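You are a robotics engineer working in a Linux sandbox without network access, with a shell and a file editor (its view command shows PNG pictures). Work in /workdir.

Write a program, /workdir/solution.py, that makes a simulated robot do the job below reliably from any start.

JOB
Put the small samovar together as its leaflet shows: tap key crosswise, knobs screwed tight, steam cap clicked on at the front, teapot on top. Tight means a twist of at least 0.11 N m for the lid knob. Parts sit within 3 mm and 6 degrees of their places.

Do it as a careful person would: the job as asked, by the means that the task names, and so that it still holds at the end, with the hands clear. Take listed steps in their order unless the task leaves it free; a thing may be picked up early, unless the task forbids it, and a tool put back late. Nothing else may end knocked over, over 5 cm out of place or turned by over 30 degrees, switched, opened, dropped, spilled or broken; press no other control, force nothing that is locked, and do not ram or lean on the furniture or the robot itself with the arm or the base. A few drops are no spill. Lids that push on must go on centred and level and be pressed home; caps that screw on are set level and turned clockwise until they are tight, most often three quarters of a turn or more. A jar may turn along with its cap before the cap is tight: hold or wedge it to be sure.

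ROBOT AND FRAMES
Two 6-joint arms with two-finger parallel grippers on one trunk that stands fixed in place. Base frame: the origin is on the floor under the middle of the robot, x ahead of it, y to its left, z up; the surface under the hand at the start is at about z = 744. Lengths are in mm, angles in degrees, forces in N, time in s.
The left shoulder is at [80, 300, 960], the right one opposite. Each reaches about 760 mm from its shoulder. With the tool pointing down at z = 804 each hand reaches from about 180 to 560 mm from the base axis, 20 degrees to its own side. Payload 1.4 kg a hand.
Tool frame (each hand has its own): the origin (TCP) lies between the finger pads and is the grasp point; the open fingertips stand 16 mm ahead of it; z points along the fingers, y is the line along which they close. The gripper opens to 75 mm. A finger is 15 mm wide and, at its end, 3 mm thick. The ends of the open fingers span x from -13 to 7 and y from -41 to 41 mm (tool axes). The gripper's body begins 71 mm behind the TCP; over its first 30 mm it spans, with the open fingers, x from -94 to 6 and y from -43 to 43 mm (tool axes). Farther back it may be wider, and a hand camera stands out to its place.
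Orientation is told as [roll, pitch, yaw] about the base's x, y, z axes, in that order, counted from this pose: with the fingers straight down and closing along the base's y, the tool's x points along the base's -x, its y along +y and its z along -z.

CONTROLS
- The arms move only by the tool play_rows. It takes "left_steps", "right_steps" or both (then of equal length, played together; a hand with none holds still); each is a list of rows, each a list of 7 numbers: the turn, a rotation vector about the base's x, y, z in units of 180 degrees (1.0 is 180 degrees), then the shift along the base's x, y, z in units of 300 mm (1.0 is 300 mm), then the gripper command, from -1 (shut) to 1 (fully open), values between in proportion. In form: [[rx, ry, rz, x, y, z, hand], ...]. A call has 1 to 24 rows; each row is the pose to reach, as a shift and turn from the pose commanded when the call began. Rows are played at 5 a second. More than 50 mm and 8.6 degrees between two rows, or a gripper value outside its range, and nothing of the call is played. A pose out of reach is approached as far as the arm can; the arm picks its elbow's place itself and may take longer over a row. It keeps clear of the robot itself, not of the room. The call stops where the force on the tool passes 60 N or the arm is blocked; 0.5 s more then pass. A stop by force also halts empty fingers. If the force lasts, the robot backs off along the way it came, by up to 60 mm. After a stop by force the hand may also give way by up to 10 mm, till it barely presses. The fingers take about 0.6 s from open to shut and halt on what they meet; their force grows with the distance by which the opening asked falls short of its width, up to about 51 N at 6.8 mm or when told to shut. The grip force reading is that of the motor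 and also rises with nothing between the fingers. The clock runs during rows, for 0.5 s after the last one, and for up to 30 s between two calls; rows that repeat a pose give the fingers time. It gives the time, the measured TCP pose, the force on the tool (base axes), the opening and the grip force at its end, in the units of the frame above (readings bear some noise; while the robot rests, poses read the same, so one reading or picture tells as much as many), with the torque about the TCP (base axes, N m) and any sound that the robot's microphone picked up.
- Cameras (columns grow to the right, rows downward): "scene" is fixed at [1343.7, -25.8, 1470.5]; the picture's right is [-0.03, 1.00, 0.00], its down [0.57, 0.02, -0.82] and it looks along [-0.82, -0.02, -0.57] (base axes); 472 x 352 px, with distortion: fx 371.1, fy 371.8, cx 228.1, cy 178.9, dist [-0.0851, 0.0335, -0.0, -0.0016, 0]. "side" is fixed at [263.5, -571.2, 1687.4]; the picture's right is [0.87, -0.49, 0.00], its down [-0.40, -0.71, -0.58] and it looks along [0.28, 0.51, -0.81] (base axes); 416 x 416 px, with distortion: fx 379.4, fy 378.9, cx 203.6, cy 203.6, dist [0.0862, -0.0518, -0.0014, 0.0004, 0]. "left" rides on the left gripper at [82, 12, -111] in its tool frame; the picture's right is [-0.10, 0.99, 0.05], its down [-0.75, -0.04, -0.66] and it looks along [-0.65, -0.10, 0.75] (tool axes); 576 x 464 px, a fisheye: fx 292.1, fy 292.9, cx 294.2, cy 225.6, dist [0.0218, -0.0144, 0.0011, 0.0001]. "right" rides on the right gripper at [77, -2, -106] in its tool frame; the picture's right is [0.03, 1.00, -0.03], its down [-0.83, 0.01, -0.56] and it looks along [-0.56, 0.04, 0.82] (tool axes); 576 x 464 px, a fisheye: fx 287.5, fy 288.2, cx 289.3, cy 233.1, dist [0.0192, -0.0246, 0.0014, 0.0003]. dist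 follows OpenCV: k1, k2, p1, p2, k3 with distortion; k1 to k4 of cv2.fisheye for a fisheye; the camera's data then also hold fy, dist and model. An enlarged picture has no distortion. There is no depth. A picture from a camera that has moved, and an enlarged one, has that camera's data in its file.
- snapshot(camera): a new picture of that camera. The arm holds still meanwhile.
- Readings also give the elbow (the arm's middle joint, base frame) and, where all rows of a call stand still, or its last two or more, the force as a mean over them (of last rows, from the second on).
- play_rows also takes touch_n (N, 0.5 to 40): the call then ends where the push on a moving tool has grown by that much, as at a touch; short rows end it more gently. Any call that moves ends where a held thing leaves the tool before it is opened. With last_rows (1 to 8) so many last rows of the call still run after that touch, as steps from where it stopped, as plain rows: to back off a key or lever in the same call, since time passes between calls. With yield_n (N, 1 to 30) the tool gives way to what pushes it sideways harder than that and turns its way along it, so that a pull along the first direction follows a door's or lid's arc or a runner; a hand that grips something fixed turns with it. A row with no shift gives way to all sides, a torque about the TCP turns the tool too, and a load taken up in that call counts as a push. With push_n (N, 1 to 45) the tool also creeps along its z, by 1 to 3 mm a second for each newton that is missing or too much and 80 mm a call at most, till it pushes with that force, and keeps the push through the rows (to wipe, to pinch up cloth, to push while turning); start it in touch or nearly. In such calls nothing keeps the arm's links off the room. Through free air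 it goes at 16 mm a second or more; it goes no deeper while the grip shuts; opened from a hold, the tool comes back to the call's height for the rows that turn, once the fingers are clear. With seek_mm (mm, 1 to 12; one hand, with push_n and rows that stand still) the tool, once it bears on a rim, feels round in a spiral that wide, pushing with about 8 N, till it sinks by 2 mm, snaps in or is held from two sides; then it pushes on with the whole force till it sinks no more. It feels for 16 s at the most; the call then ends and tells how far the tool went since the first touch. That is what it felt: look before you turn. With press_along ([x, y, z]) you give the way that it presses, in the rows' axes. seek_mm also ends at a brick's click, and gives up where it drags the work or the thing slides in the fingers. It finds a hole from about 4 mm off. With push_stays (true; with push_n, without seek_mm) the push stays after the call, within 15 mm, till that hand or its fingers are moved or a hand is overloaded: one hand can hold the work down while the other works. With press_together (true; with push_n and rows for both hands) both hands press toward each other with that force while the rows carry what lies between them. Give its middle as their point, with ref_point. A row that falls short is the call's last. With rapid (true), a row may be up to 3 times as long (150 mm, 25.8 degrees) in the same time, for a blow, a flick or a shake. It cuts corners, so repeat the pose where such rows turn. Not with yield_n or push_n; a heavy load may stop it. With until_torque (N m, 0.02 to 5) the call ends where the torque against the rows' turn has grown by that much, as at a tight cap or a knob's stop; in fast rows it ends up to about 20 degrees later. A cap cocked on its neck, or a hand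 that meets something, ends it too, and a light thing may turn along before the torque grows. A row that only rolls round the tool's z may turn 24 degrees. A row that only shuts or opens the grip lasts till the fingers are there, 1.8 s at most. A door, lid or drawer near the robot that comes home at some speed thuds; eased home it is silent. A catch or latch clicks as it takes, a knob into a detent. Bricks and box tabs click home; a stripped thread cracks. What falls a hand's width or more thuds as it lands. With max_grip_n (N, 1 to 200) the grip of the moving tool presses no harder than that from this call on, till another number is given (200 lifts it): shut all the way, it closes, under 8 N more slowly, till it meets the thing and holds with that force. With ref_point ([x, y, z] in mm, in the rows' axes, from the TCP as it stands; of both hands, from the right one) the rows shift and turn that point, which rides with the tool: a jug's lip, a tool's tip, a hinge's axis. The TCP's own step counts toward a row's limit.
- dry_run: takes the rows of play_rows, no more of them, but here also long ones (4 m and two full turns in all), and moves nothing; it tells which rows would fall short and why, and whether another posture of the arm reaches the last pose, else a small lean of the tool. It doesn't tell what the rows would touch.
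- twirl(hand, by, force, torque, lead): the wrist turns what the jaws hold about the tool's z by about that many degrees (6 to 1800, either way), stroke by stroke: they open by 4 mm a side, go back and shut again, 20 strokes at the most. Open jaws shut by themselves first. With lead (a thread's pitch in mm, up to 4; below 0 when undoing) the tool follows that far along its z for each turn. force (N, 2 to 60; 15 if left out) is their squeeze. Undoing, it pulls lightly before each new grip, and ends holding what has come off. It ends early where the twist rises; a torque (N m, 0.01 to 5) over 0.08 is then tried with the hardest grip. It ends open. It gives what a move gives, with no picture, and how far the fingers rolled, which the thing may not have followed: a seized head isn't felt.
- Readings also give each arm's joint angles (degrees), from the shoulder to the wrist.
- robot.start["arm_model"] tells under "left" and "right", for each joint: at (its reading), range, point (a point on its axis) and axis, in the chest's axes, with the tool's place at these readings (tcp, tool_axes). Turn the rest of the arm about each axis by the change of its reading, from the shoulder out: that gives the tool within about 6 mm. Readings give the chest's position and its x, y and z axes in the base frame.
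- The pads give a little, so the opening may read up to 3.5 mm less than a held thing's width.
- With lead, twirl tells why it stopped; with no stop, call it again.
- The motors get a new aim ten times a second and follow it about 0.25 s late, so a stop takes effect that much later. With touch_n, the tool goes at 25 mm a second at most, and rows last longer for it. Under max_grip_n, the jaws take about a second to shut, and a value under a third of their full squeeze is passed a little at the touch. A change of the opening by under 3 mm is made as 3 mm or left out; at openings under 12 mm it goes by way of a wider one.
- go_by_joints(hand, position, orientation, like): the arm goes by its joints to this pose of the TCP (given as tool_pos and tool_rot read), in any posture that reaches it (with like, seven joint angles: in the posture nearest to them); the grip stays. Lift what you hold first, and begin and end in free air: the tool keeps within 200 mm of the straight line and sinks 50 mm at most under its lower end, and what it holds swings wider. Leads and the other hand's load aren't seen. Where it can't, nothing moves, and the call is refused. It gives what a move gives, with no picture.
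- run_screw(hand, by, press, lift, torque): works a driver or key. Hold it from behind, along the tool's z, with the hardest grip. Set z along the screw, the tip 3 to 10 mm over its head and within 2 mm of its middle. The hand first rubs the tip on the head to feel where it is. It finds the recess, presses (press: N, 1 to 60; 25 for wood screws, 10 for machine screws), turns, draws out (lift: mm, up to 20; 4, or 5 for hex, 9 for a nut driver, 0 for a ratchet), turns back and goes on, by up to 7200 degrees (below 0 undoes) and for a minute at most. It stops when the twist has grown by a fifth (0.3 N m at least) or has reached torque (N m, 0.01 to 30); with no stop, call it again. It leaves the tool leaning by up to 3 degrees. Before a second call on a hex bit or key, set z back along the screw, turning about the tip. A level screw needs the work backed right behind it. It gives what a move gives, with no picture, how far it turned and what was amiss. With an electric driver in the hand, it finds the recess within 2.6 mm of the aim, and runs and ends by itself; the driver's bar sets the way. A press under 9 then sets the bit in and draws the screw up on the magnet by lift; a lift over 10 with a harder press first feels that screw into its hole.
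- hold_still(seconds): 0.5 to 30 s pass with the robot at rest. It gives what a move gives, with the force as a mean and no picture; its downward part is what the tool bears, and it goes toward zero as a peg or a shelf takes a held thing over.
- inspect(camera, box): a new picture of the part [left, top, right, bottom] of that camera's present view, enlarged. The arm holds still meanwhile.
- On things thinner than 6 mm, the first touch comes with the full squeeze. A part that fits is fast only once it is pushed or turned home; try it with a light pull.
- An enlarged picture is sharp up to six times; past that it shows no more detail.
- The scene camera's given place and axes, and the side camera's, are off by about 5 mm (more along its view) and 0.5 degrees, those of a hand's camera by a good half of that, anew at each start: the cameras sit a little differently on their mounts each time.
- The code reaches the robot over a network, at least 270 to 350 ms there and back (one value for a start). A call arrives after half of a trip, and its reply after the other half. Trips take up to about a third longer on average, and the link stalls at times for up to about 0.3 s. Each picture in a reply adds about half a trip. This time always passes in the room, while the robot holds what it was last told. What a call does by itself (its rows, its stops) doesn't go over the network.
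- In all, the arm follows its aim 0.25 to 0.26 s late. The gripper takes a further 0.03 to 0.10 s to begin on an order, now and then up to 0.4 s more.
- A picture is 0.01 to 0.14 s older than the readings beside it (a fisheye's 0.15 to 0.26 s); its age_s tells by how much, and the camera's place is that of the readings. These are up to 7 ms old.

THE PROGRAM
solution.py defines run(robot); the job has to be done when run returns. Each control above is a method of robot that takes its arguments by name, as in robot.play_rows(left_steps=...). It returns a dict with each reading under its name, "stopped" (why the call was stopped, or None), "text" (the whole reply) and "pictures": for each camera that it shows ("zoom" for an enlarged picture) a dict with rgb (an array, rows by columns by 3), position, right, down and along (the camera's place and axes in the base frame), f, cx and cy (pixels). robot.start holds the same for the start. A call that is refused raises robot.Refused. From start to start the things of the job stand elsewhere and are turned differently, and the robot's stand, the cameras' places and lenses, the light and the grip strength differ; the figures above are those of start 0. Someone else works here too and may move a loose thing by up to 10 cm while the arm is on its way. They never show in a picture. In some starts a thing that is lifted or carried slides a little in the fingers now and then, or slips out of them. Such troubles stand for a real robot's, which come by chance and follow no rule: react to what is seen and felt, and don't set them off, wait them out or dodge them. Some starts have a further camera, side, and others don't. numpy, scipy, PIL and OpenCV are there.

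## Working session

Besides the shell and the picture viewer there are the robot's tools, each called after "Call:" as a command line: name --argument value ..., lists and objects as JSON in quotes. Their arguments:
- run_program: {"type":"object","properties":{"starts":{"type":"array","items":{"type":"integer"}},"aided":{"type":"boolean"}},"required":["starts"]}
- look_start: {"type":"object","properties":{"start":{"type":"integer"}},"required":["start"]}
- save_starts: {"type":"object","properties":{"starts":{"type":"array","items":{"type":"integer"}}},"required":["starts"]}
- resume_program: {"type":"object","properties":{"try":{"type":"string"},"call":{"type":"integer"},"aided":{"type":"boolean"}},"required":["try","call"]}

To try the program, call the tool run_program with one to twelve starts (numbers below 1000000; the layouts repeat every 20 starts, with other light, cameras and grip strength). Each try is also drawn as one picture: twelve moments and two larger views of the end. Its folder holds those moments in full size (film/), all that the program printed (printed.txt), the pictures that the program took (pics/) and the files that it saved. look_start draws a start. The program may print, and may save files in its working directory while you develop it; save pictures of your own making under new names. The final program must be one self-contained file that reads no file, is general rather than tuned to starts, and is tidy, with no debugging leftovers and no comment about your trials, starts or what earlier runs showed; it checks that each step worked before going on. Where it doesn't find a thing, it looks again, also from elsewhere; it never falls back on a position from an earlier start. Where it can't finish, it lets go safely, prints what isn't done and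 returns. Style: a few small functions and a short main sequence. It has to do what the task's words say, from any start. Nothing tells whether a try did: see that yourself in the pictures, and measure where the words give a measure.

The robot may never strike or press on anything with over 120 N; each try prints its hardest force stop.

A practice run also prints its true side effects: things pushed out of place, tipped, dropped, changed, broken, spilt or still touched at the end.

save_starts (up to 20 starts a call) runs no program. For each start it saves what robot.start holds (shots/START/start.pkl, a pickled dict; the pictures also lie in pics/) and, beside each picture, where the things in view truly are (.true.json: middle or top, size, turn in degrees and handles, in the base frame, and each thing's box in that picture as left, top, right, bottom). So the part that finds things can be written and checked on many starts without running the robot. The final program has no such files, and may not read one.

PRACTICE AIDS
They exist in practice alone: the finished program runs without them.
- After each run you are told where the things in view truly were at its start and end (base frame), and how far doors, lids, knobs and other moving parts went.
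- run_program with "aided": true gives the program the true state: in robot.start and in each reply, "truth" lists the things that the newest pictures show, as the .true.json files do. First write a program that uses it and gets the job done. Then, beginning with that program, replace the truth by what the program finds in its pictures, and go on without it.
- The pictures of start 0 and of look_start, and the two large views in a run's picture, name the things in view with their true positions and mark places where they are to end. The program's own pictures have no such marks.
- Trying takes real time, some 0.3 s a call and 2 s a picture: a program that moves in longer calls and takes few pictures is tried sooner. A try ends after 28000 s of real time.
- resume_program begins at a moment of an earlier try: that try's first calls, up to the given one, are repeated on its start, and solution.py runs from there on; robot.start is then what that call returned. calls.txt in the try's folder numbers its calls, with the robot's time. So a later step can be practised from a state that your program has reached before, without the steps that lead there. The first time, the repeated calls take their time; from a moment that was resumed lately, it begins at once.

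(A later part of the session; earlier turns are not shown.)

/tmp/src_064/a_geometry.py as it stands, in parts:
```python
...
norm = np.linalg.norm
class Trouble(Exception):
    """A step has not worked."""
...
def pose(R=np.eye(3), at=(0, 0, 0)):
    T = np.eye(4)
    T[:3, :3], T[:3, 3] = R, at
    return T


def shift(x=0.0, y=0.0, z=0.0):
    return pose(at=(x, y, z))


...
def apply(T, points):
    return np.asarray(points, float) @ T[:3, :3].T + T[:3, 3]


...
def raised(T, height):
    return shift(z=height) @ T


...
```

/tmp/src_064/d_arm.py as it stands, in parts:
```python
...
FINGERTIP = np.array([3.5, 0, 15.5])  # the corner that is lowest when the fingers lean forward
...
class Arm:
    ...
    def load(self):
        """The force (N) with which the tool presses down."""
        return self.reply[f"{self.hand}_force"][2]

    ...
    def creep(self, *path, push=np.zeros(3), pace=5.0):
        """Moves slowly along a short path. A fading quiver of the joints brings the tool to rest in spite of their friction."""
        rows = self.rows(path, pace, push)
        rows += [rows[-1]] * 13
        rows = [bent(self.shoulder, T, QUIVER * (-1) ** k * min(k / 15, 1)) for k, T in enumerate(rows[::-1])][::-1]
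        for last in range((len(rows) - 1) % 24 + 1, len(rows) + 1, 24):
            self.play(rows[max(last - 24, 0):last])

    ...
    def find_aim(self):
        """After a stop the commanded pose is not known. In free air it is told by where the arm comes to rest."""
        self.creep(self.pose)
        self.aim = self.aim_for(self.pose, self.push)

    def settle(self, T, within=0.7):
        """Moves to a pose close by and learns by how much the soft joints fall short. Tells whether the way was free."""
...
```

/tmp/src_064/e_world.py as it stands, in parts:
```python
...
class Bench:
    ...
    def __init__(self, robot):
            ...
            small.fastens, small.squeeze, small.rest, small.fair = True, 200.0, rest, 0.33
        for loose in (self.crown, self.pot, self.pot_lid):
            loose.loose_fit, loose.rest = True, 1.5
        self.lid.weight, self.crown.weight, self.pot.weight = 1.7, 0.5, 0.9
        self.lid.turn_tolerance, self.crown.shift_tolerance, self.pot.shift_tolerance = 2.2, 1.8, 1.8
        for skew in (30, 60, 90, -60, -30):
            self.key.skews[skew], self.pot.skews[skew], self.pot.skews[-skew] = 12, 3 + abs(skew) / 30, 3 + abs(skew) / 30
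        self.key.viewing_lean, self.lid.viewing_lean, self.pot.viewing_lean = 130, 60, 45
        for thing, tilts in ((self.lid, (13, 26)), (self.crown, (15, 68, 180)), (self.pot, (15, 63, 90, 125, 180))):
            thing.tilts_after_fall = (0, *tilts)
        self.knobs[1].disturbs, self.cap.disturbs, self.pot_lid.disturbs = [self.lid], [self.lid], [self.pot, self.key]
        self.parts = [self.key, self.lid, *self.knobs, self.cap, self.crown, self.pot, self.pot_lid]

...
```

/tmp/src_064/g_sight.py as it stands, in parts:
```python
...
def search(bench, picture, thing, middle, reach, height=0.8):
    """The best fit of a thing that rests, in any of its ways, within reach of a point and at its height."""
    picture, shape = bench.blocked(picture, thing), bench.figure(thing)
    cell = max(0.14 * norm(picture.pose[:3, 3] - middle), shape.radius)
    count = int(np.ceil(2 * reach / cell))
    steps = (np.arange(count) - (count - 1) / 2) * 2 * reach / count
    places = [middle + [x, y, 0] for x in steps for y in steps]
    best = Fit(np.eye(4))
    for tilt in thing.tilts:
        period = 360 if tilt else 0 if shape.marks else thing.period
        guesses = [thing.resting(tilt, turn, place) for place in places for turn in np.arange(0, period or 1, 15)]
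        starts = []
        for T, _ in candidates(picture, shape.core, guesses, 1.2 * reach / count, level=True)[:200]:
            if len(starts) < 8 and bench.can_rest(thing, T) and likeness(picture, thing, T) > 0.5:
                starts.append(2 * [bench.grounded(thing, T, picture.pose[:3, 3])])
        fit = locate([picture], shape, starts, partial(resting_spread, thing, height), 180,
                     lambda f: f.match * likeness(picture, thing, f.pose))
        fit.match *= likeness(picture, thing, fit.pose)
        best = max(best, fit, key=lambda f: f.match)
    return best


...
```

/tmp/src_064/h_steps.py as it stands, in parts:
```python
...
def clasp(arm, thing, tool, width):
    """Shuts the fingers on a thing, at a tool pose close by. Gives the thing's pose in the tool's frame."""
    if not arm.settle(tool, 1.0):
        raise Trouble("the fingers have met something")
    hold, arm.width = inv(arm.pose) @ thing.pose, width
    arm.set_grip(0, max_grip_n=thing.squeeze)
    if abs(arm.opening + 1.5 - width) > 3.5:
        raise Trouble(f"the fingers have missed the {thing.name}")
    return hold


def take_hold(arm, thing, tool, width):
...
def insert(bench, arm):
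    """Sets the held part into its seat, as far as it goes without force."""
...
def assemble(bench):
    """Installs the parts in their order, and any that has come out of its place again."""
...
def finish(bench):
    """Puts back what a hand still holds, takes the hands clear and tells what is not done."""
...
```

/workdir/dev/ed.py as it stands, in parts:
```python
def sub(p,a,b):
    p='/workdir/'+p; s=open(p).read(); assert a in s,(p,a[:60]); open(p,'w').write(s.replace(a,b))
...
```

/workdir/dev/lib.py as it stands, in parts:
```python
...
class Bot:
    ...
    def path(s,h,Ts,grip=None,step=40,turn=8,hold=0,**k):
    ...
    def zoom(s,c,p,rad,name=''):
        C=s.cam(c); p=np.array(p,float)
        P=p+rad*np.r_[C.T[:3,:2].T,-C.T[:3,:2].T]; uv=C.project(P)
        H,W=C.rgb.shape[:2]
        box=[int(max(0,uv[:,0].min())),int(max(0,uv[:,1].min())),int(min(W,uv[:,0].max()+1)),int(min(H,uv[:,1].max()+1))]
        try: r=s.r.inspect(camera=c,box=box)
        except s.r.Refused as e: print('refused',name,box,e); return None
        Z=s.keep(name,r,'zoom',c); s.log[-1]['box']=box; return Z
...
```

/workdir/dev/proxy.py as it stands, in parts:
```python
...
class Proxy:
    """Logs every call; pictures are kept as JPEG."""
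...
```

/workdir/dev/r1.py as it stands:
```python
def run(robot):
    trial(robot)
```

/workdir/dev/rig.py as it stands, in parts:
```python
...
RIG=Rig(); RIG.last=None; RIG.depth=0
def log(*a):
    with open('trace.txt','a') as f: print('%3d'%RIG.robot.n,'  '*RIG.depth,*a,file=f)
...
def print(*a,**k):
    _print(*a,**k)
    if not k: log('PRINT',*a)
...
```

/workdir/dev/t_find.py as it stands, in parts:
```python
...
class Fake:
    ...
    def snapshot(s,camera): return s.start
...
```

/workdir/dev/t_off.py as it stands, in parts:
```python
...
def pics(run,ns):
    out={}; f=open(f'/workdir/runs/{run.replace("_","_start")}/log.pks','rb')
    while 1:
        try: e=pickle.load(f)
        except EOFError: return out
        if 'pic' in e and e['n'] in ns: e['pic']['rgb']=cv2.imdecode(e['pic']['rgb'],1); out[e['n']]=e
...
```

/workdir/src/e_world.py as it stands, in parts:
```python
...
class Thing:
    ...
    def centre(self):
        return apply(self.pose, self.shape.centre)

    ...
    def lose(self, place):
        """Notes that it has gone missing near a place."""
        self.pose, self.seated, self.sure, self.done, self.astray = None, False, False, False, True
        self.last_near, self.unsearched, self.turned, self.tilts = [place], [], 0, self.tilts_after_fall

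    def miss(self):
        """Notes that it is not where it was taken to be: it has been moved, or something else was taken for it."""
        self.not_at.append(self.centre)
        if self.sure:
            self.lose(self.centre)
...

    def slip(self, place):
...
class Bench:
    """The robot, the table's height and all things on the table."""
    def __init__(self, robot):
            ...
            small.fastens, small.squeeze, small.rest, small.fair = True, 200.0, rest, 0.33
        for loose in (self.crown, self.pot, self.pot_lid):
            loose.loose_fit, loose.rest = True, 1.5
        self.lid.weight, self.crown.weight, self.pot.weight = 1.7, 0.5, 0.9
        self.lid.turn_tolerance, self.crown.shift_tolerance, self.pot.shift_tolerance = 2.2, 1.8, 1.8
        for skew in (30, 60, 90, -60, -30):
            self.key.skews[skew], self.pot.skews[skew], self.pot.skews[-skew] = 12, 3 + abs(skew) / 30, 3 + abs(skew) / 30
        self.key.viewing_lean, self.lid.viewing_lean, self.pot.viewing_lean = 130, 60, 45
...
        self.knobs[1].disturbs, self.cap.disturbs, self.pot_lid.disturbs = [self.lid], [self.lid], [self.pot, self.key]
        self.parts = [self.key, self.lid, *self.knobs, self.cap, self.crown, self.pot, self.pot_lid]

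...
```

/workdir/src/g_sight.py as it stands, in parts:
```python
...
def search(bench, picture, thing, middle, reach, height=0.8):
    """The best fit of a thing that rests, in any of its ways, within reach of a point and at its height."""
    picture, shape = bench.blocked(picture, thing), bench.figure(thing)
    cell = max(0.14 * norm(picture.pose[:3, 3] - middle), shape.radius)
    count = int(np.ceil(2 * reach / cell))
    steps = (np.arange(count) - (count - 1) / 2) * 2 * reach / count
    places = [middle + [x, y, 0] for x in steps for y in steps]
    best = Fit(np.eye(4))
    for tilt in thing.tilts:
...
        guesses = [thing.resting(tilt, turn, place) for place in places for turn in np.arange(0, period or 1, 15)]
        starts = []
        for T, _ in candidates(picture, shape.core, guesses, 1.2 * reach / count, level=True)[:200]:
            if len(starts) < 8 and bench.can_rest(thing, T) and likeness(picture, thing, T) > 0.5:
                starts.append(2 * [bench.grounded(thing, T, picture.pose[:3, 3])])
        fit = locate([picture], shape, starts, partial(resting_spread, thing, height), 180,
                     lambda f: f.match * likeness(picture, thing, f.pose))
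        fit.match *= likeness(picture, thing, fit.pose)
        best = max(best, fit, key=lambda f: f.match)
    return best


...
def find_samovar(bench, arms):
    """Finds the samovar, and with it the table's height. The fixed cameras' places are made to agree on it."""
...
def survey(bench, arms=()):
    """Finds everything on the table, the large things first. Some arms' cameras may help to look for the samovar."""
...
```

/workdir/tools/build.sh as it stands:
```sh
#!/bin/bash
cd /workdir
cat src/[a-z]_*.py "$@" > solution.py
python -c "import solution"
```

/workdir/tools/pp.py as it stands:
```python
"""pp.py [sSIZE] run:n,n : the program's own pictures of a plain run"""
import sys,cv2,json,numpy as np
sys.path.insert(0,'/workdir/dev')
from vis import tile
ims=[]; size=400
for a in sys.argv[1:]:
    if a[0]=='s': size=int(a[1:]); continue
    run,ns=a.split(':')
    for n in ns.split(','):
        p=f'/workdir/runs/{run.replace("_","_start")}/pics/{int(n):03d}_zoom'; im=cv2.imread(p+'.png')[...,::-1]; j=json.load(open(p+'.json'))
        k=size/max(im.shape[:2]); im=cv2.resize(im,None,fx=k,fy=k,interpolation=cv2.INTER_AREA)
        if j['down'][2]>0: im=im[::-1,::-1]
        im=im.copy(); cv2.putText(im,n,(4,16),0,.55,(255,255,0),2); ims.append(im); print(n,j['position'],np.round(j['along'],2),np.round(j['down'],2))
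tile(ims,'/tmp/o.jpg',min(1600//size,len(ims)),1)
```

```bash
cd /workdir; python - <<'E'
import sys; sys.path.insert(0,'dev')
from ed import *
if 'self.cap, (' not in open('src/e_world.py').read():
    sub('src/e_world.py','''        for thing, tilts in ((self.lid, (13, 26)), (self.crown, (15, 68, 180)), (self.pot, (15, 63, 90, 125, 180))):
            thing.tilts_after_fall = (0, *tilts)
''','''        for thing, tilts in [(self.lid, (13, 26)), (self.cap, (142, 180)), (self.crown, (15, 68, 180)), (self.pot, (15, 63, 90, 125, 180)),
                             *[(part, (180,)) for part in (*self.knobs, self.pot_lid)]]:
            thing.tilts_after_fall += tilts
''')
    sub('src/e_world.py','''            self.lose(self.centre)
        self.pose = None
''','''            self.lose(self.centre)
        self.pose, self.tilts = None, self.tilts_after_fall
''')
    sub('src/g_sight.py','period = 360 if tilt else 0','period = 360 if tilt % 180 else 0')
E
sed -n 140,152p runs/064_start146/calls.txt
cat > dev/r3.py <<'E'
def fresh(robot,done):
    RIG.robot=robot=Proxy(robot); RIG.names=None
    now=robot.hold_still(seconds=0.5); pics={}
    for c in ('scene','side'):
        try: pics[c]=robot.snapshot(camera=c)['pictures'][c]
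        except robot.Refused: pass
    RIG.start={'pictures':pics}; robot.start={**now,**RIG.start}
    b=Bench(robot)
    for a in b.arms: a.find_aim()
    find_samovar(b,())
    for t in b.parts[:done]: t.pose,t.seated,t.done,t.sure=t.goal,True,True,True
    survey(b)
    return b
def run(robot):
    b=fresh(robot,2)
    try:
        b.stand.pose=shift(290,190,b.level)
        k1,k2=b.knobs
        if k2.pose is None or abs(k2.pose[2,2])>.5 or norm(k2.centre[:2]-[292,241])>25: k2.pose,k2.sure=k1.pose,True
        k1.lose(np.array([279.,307,766])); survey(b)
        RIG.names=['lid knob 1']; RIG.patience=4
        global screw_tight
        def screw_tight(b,t): t.failures=99; raise Trouble('enough')
        assemble(b)
    except Trouble as e: print('Giving up',e)
    except Exception: log(traceback.format_exc()); raise
    finish(b)
E
tools/build.sh dev/rig.py dev/r3.py; diff -r src /tmp/src_064
```

```text
140 348.5 s play_rows
141 348.8 s inspect
142 350.0 s inspect
143 351.5 s inspect
144 352.8 s inspect
145 354.3 s inspect
146 354.8 s inspect
147 355.5 s inspect
148 356.1 s inspect
149 356.7 s inspect
150 357.8 s inspect
151 360.0 s inspect
152 361.5 s inspect
diff -r src/e_world.py /tmp/src_064/e_world.py
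61c61
<         self.pose, self.tilts = None, self.tilts_after_fall
---
>         self.pose = None
116,118c116,117
<         for thing, tilts in [(self.lid, (13, 26)), (self.cap, (142, 180)), (self.crown, (15, 68, 180)), (self.pot, (15, 63, 90, 125, 180)),
<                              *[(part, (180,)) for part in (*self.knobs, self.pot_lid)]]:
<             thing.tilts_after_fall += tilts
---
>         for thing, tilts in ((self.lid, (13, 26)), (self.crown, (15, 68, 180)), (self.pot, (15, 63, 90, 125, 180))):
>             thing.tilts_after_fall = (0, *tilts)
diff -r src/g_sight.py /tmp/src_064/g_sight.py
50c50
<         period = 360 if tilt % 180 else 0 if shape.marks else thing.period
---
>         period = 360 if tilt else 0 if shape.marks else thing.period
```

Call:
resume_program --try "064_start146" --call 140 --aided true

```text
start 146: the program ran to its end; ended at 559 s after 95 calls; force stops 0; side effects: none; picture: runs/065_start146/film.png
truly, at the start (base frame, mm): small samovar middle [374.0, -15.0, 839.0], turned -76.0 degrees; tap key middle [267.0, 134.0, 768.0], turned -122.0 degrees; small samovar lid middle [431.0, 219.0, 764.0], turned -124.0 degrees; samovar crown middle [484.0, -321.0, 767.0], turned 33.0 degrees; spotted teapot middle [383.0, -265.0, 778.0], turned 28.0 degrees; spotted teapot lid middle [260.0, -286.0, 763.0], turned 178.0 degrees; lid knob middle [279.0, 307.0, 766.0], turned -146.0 degrees; lid knob middle [289.0, 241.0, 760.0], turned -81.0 degrees; steam cap middle [310.0, -227.0, 758.0], turned 56.0 degrees; samovar lid board middle [355.0, 246.0, 754.0], turned -94.0 degrees; teapot board middle [392.0, -264.0, 745.0], turned -89.0 degrees
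truly, at the end (base frame, mm): small samovar middle [374.0, -15.0, 839.0], turned -76.0 degrees; tap key middle [307.0, -32.0, 834.0], turned -76.0 degrees; small samovar lid middle [405.0, -7.0, 900.0], turned -78.0 degrees; samovar crown middle [484.0, -321.0, 767.0], turned 33.0 degrees; spotted teapot middle [383.0, -265.0, 778.0], turned 28.0 degrees; spotted teapot lid middle [260.0, -286.0, 763.0], turned 178.0 degrees; lid knob middle [394.0, 44.0, 919.0], turned 6.0 degrees; lid knob middle [292.0, 241.0, 760.0], turned 8.0 degrees; steam cap middle [310.0, -227.0, 758.0], turned 56.0 degrees; orange t-shirt middle [465.0, -557.0, 771.0], its own corners (two of the hem, then the upper outer ends) [[474.0, -636.0, 741.0], [461.0, -564.0, 740.0], [560.0, -502.0, 740.0], [391.0, -616.0, 740.0]], the middle of its top edge [482.0, -472.0, 744.0], 21% lying open
lid knob 1: enough
Giving up enough
Not done: lid knob 1, lid knob 2, steam cap, crown, teapot, teapot lid
```

```bash
cd /workdir; grep -v " play \|settle\| push " runs/065_start146/trace.txt | cut -c1-170 | head -70
```

```text
 13  samovar err[-0.3 -4.4 3.9] yaw-0 tilt0/0 level 737.5
 17    samovar err[-0.3 -4.4 3.9] yaw-0 tilt0/0 level 737.5
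 19    lid board 
 21    teapot board 
 22    find teapot 0.45 err[-3.5 -4.4 -1.1] yaw-1 tilt1/0
 22    find crown 0.55 err[-3.7 -4.6 -1.5] yaw0 tilt0/0
 22    find teapot lid 0.87 err[-3.3 -3.6 -1.3] yaw0 tilt0/0
 23    find lid knob 1 0.47 err[0.6 -3.0 -0.5] yaw0 tilt88/90
 24    find lid knob 2 0.36 err[-57.1 -43.4 -0.6] yaw0 tilt89/90
 24    find steam cap 0.53 err[-3.1 -3.5 -2.0] yaw0 tilt0/0
 24  === checkpoint survey
 28    samovar err[-0.2 -4.3 3.9] yaw-0 tilt0/0 level 737.5
 30    lid board 
 32    teapot board 
 33    find teapot 0.44 err[-3.3 -4.1 -1.2] yaw-1 tilt0/0
 33    find crown 0.57 err[-3.7 -4.3 -1.6] yaw0 tilt0/0
 33    find teapot lid 0.86 err[-3.3 -3.6 -1.3] yaw0 tilt0/0
 34    find lid knob 1 0.51 err[0.5 -4.6 -1.6] yaw0 tilt179/180
 34    find lid knob 2 0.48 err[0.6 -3.0 -0.5] yaw0 tilt88/90
 34    find steam cap 0.52 err[-2.9 -3.6 -2.0] yaw0 tilt0/0
 34  === checkpoint survey
 34      plan_turn lid knob 1 left lean -130 w 22.6 cost 6.0 
 34      plan lid knob 1 left lean -130 w 22.6 cost 15.3 stopover
 36      see l samovar 0.38/355 off [-6.5 8.2 -5.7] slack [-0.1 -0.6 1.7 -1.5] err[-0.5 -3.3 3.9] yaw-2 tilt0/0
 38      see l samovar 0.42/337 off [-5.4 5.1 -3.6] slack [-0.0 -0.1 1.4 -2.9] err[-0.3 -4.1 3.9] yaw-1 tilt0/0
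 41      see l lid knob 1 0.75/568 off [-2.3 3.9 -2.5] slack [-0.0 -0.1 1.4 -2.9] err[0.5 -4.6 -1.6] yaw0 tilt179/180
 44      see l lid knob 1 0.59/585 off [-1.0 4.7 -2.2] slack [-0.0 -0.1 1.4 -2.9] err[0.5 -4.6 -1.6] yaw0 tilt179/180
 49      held lid knob 1 0.54/546 hold [-4.6 -0.1 9.5] axis [76.6 0.0 64.3] to goal [-205.5 10.3 -83.5 77.6 161.1 0.0]
 52      held lid knob 1 0.62/550 hold [-4.6 -0.1 9.6] axis [76.6 0.0 64.3] to goal [-266.1 26.8 -111.7 90.7 -1.0 0.0]
 58      lower l x4 left [-0.0 1.0 2.3 0.6 -0.2 -0.0] sag [0.1 0.8 -0.4] -2.3
 62      plan_turn lid knob 1 left lean 65 w 22.6 cost 3.6 
 62      plan lid knob 1 left lean 65 w 22.6 cost 5.6 
 65      see l lid knob 1 0.64/523 off [-1.2 7.0 -2.4] slack [-0.0 -0.1 1.4 -2.9] err[-1.5 -1.8 -4.3] yaw0 tilt91/90
 68      see l lid knob 1 0.67/543 off [-1.0 6.4 -2.8] slack [-0.0 -0.1 1.4 -2.9] err[-1.5 -1.8 -4.3] yaw0 tilt91/90
 73      held lid knob 1 0.63/511 hold [3.9 -0.1 16.3] axis [-90.8 0.2 -41.8] to goal [-266.7 25.0 -111.0 90.5 -0.1 0.0]
 75      held lid knob 1 0.64/496 hold [4.0 -0.1 16.3] axis [-91.0 0.2 -41.5] to goal [-0.8 0.7 42.2 -0.0 -0.7 0.0]
 77      see l lid 0.48/633 off [-4.3 3.0 -5.0] slack [0.0 0.1 1.2 -3.7] err[-2.8 -4.0 -0.7] yaw-0 tilt0/0
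 79      held lid knob 1 0.60/530 hold [3.9 -0.1 16.4] axis [-90.9 0.1 -41.7] to goal [0.0 0.9 17.3 -0.1 -0.6 0.0]
 81      see l lid 0.53/613 off [-4.7 2.3 -4.8] slack [0.0 0.2 1.1 -3.8] err[-2.8 -4.0 -0.7] yaw0 tilt0/0
 86      lower l x4 left [0.5 -0.4 0.3 0.1 0.2 0.2] sag [0.1 0.8 -0.4] -0.3
 92    === checkpoint lid knob 1 seated
 92  PRINT lid knob 1: enough
 92  PRINT Giving up enough
 94  withdrawn left
 95  withdrawn right
 95  PRINT Not done: lid knob 1, lid knob 2, steam cap, crown, teapot, teapot lid
```

View /workdir/runs/064_start153/film.png

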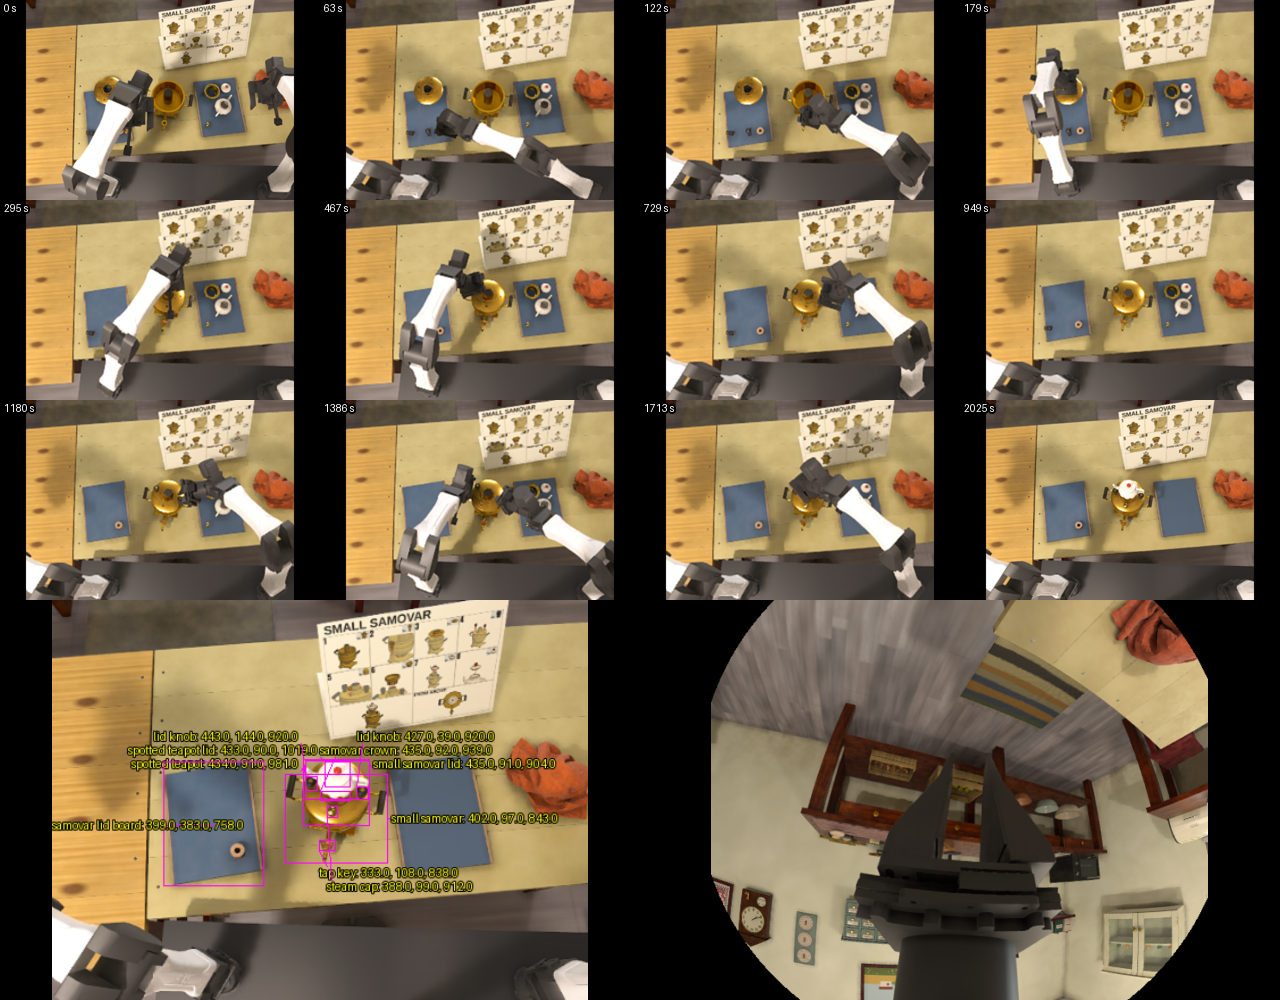

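```bash
cd /workdir; python - <<'E'
import glob,json,numpy as np
for f in sorted(glob.glob('runs/064_start153/pics/*zoom.json')):
    n=int(f.split('/')[-1][:3]); j=json.load(open(f))
    if 300<n<470: print(n,np.round(j['position']).astype(int),end=' | ')
E
```

```text
304 [ 401 -136 1022] | 309 [ 401 -129  970] | 316 [ 313   90 1070] | 317 [ 313   90 1070] | 320 [ 322   94 1020] | 340 [ 318  188 1060] | 341 [ 318  188 1060] | 348 [294 416 976] | 352 [290 427 929] | 362 [ 128   98 1873] | 363 [ 128   98 1873] | 364 [1114 -258 1422] | 365 [1114 -258 1422] | 366 [ 128   98 1873] | 367 [1114 -258 1422] | 368 [ 128   98 1873] | 369 [1114 -258 1422] | 370 [ 128   98 1873] | 371 [ 128   98 1873] | 373 [1114 -258 1422] | 376 [298 428 977] | 379 [306 432 928] | 390 [ 128   98 1873] | 391 [ 128   98 1873] | 392 [1114 -258 1422] | 393 [1114 -258 1422] | 394 [ 128   98 1873] | 395 [1114 -258 1422] | 396 [ 128   98 1873] | 397 [1114 -258 1422] | 398 [ 128   98 1873] | 399 [ 128   98 1873] | 400 [1114 -258 1422] | 403 [316 431 981] | 406 [318 436 933] | 413 [316 444 942] | 416 [295 125 967] | 417 [295 125 967] | 418 [295 125 967] | 420 [292 128 946] | 421 [292 128 946] | 422 [292 128 946] | 439 [ 441 -118  997] | 440 [ 441 -118  997] | 443 [ 430 -104  952] | 452 [427 -94 934] | 462 [428 -93 934] | 
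```

```bash
cd /workdir; python tools/pp.py s400 064_153:348,352,376,379,403,406,413,366 >/dev/null
```

```text
(no output)
```

View /tmp/o.jpg

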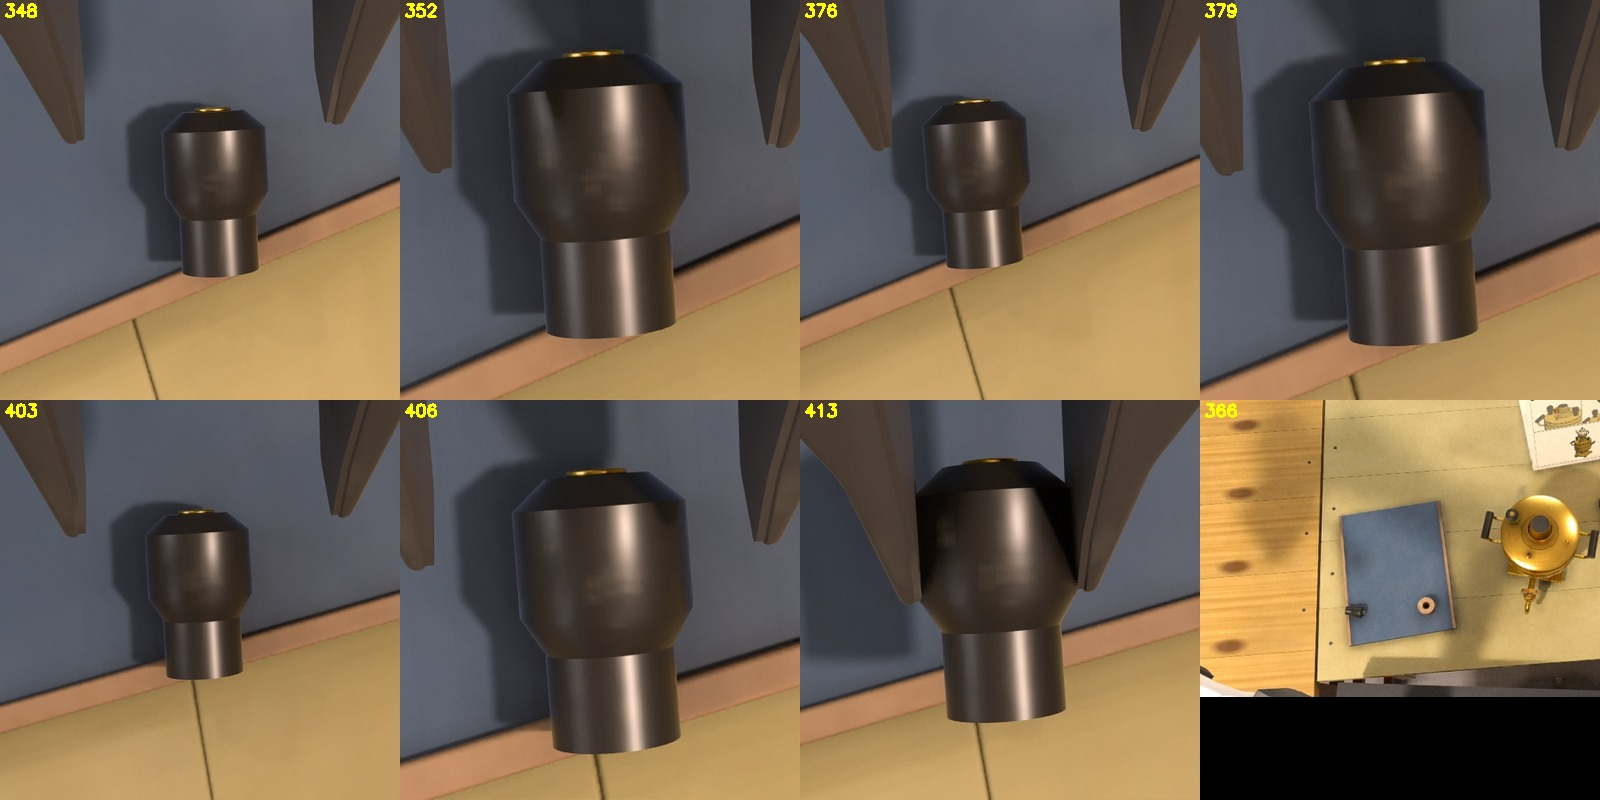

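```bash
cd /workdir; python - <<'E'
import sys; sys.path.insert(0,'dev')
from ed import *
sub('src/h_steps.py','''    """Shuts the fingers on a thing, at a tool pose close by. Gives the thing's pose in the tool's frame."""
    if not arm.settle(tool, 1.0):
        raise Trouble("the fingers have met something")
''','''    """Shuts the fingers on a thing, at a tool pose close by. Gives the thing's pose in the tool's frame.

    Close over a board the last of the way is not corrected, so that fingers which touch the board do not press on.
    """
    low = not thing.seated and apply(tool, FINGERTIP)[2] < apply(thing.pose, thing.shape.corners)[:, 2].min() + 10
    if not arm.settle(raised(tool, 4 * low), 1.0):
        raise Trouble("the fingers have met something")
    if low:
        arm.creep(tool)
''')
E
grep -h "settle.*False" runs/05*/trace.txt runs/04*/trace.txt | wc -l; grep -h "settle" runs/057*/trace.txt | grep -o " x[0-9]* " | sort | uniq -c; cat runs/05*/printed.txt runs/04[5-9]*/printed.txt runs/064*/printed.txt | sed 's/[0-9.]\+/N/g' | cut -c1-90 | sort | uniq -c | sort -rn | head -40
```

```text
19
    577  x1 
    202  x2 
     90  x3 
     39  x4 
     51  x5 
     43 The samovar is put togetherN
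     13 shots N
      7 teapot lid: it is not to be seen on its seat
      7 N F [N, N, N] N [-N -N -N -N N N] t N N N N y-N tN | N N N yN tN []
      6 steam cap: the fingers have met something
      6 steam cap: it is not where it was
      6 Not done: tap key, lid knob N, lid knob N, crown, teapot, teapot lid
      6 N
      5 steam cap: no grasp of the steam cap is in reach
      5 steam cap: it has slipped out of the fingers
      5 lid: it has slipped out of the fingers
      5 N F [-N, N, N] N [-N N -N N N -N] t N N N N y-N tN | N N N yN tN []
      4 steam cap: it is nowhere to be seen
      4 lid: it is nowhere to be seen
      4 lid knob N: it is nowhere to be seen
      4 lid knob N: it is not where it was
      4 lid knob N: it is not to be seen from close by
      4 Not done: lid, lid knob N, lid knob N, steam cap, crown, teapot, teapot lid
      3 steam cap: the right arm has stopped short: stopped in row N (right hand): the arm was blo
      3 steam cap: the right arm has stopped short: out of reach
      3 steam cap: no hand gets at it where it seems to be
      3 steam cap: it has not clicked on
      3 lid knob N: the fingers have met something
      3 Not done: steam cap, crown, teapot, teapot lid
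      3 N F [N, -N, N] N [-N N -N N N -N] rail -N N N N y-N tN | N N N yN tN []
      3 N F [N, -N, N] N [-N -N -N -N N N] t N N N N y-N tN | N N N yN tN []
      3 N F [-N, N, N] [-N -N -N N N -N] t N N N N y-N tN | N N N yN tN []
      3 Giving up enough
      3 (N, N) F [N, -N, N] [-N -N -N N N -N] t N N N N y-N tN | N N N yN tN []
      3 (N, N) F [-N, N, N] [-N -N -N N N -N] t N N N N y-N tN | N N N yN tN []
      2 the left arm has stopped short: stopped in row N (left hand): the arm was blocked; the com
      2 teapot: it has slipped out of the fingers
      2 tap key: the samovar is not where it was
      2 lid knob N: no grasp of the lid is in reach
      2 Traceback (most recent call last):
      2 Not done: lid knob N, lid knob N, steam cap, crown, teapot, teapot lid
      2 N F [N, N, N] N [-N N -N N N -N] t N N N N y-N tN | N N N yN tN []
      2 N F [-N, N, N] N [-N N -N N N N] t N N N N y-N tN | N N N yN tN []
      2 N F [-N, -N, N] N [-N N -N N N -N] rail -N N N N y-N tN | N N N yN tN []
      2 Giving up it is nowhere to be seen
```

View /workdir/runs/064_start145/film.png

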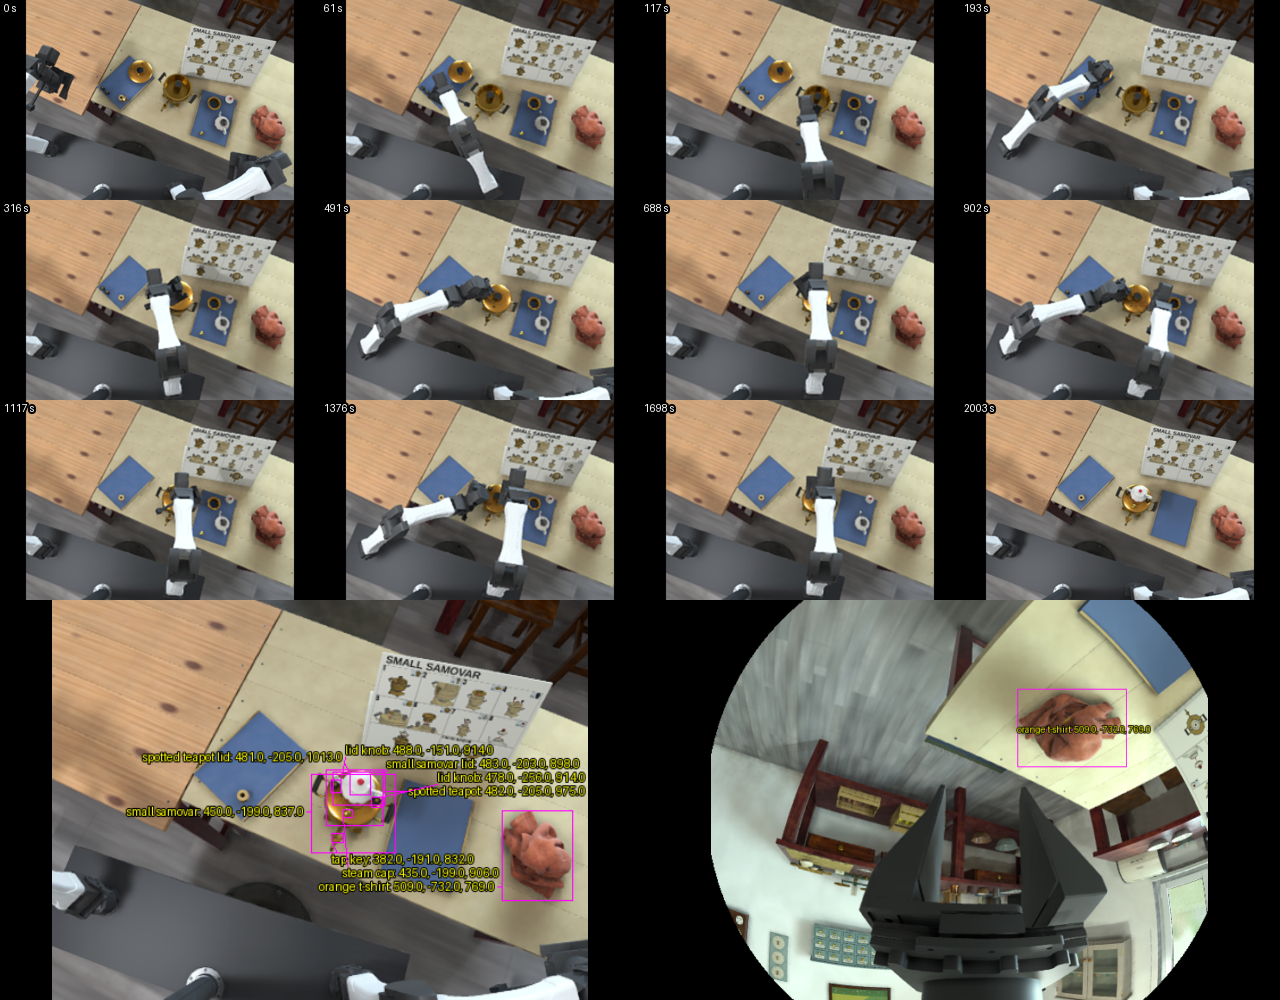

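```bash
cd /workdir; tools/build.sh dev/rig.py dev/r1.py
```

```text
(no output)
```

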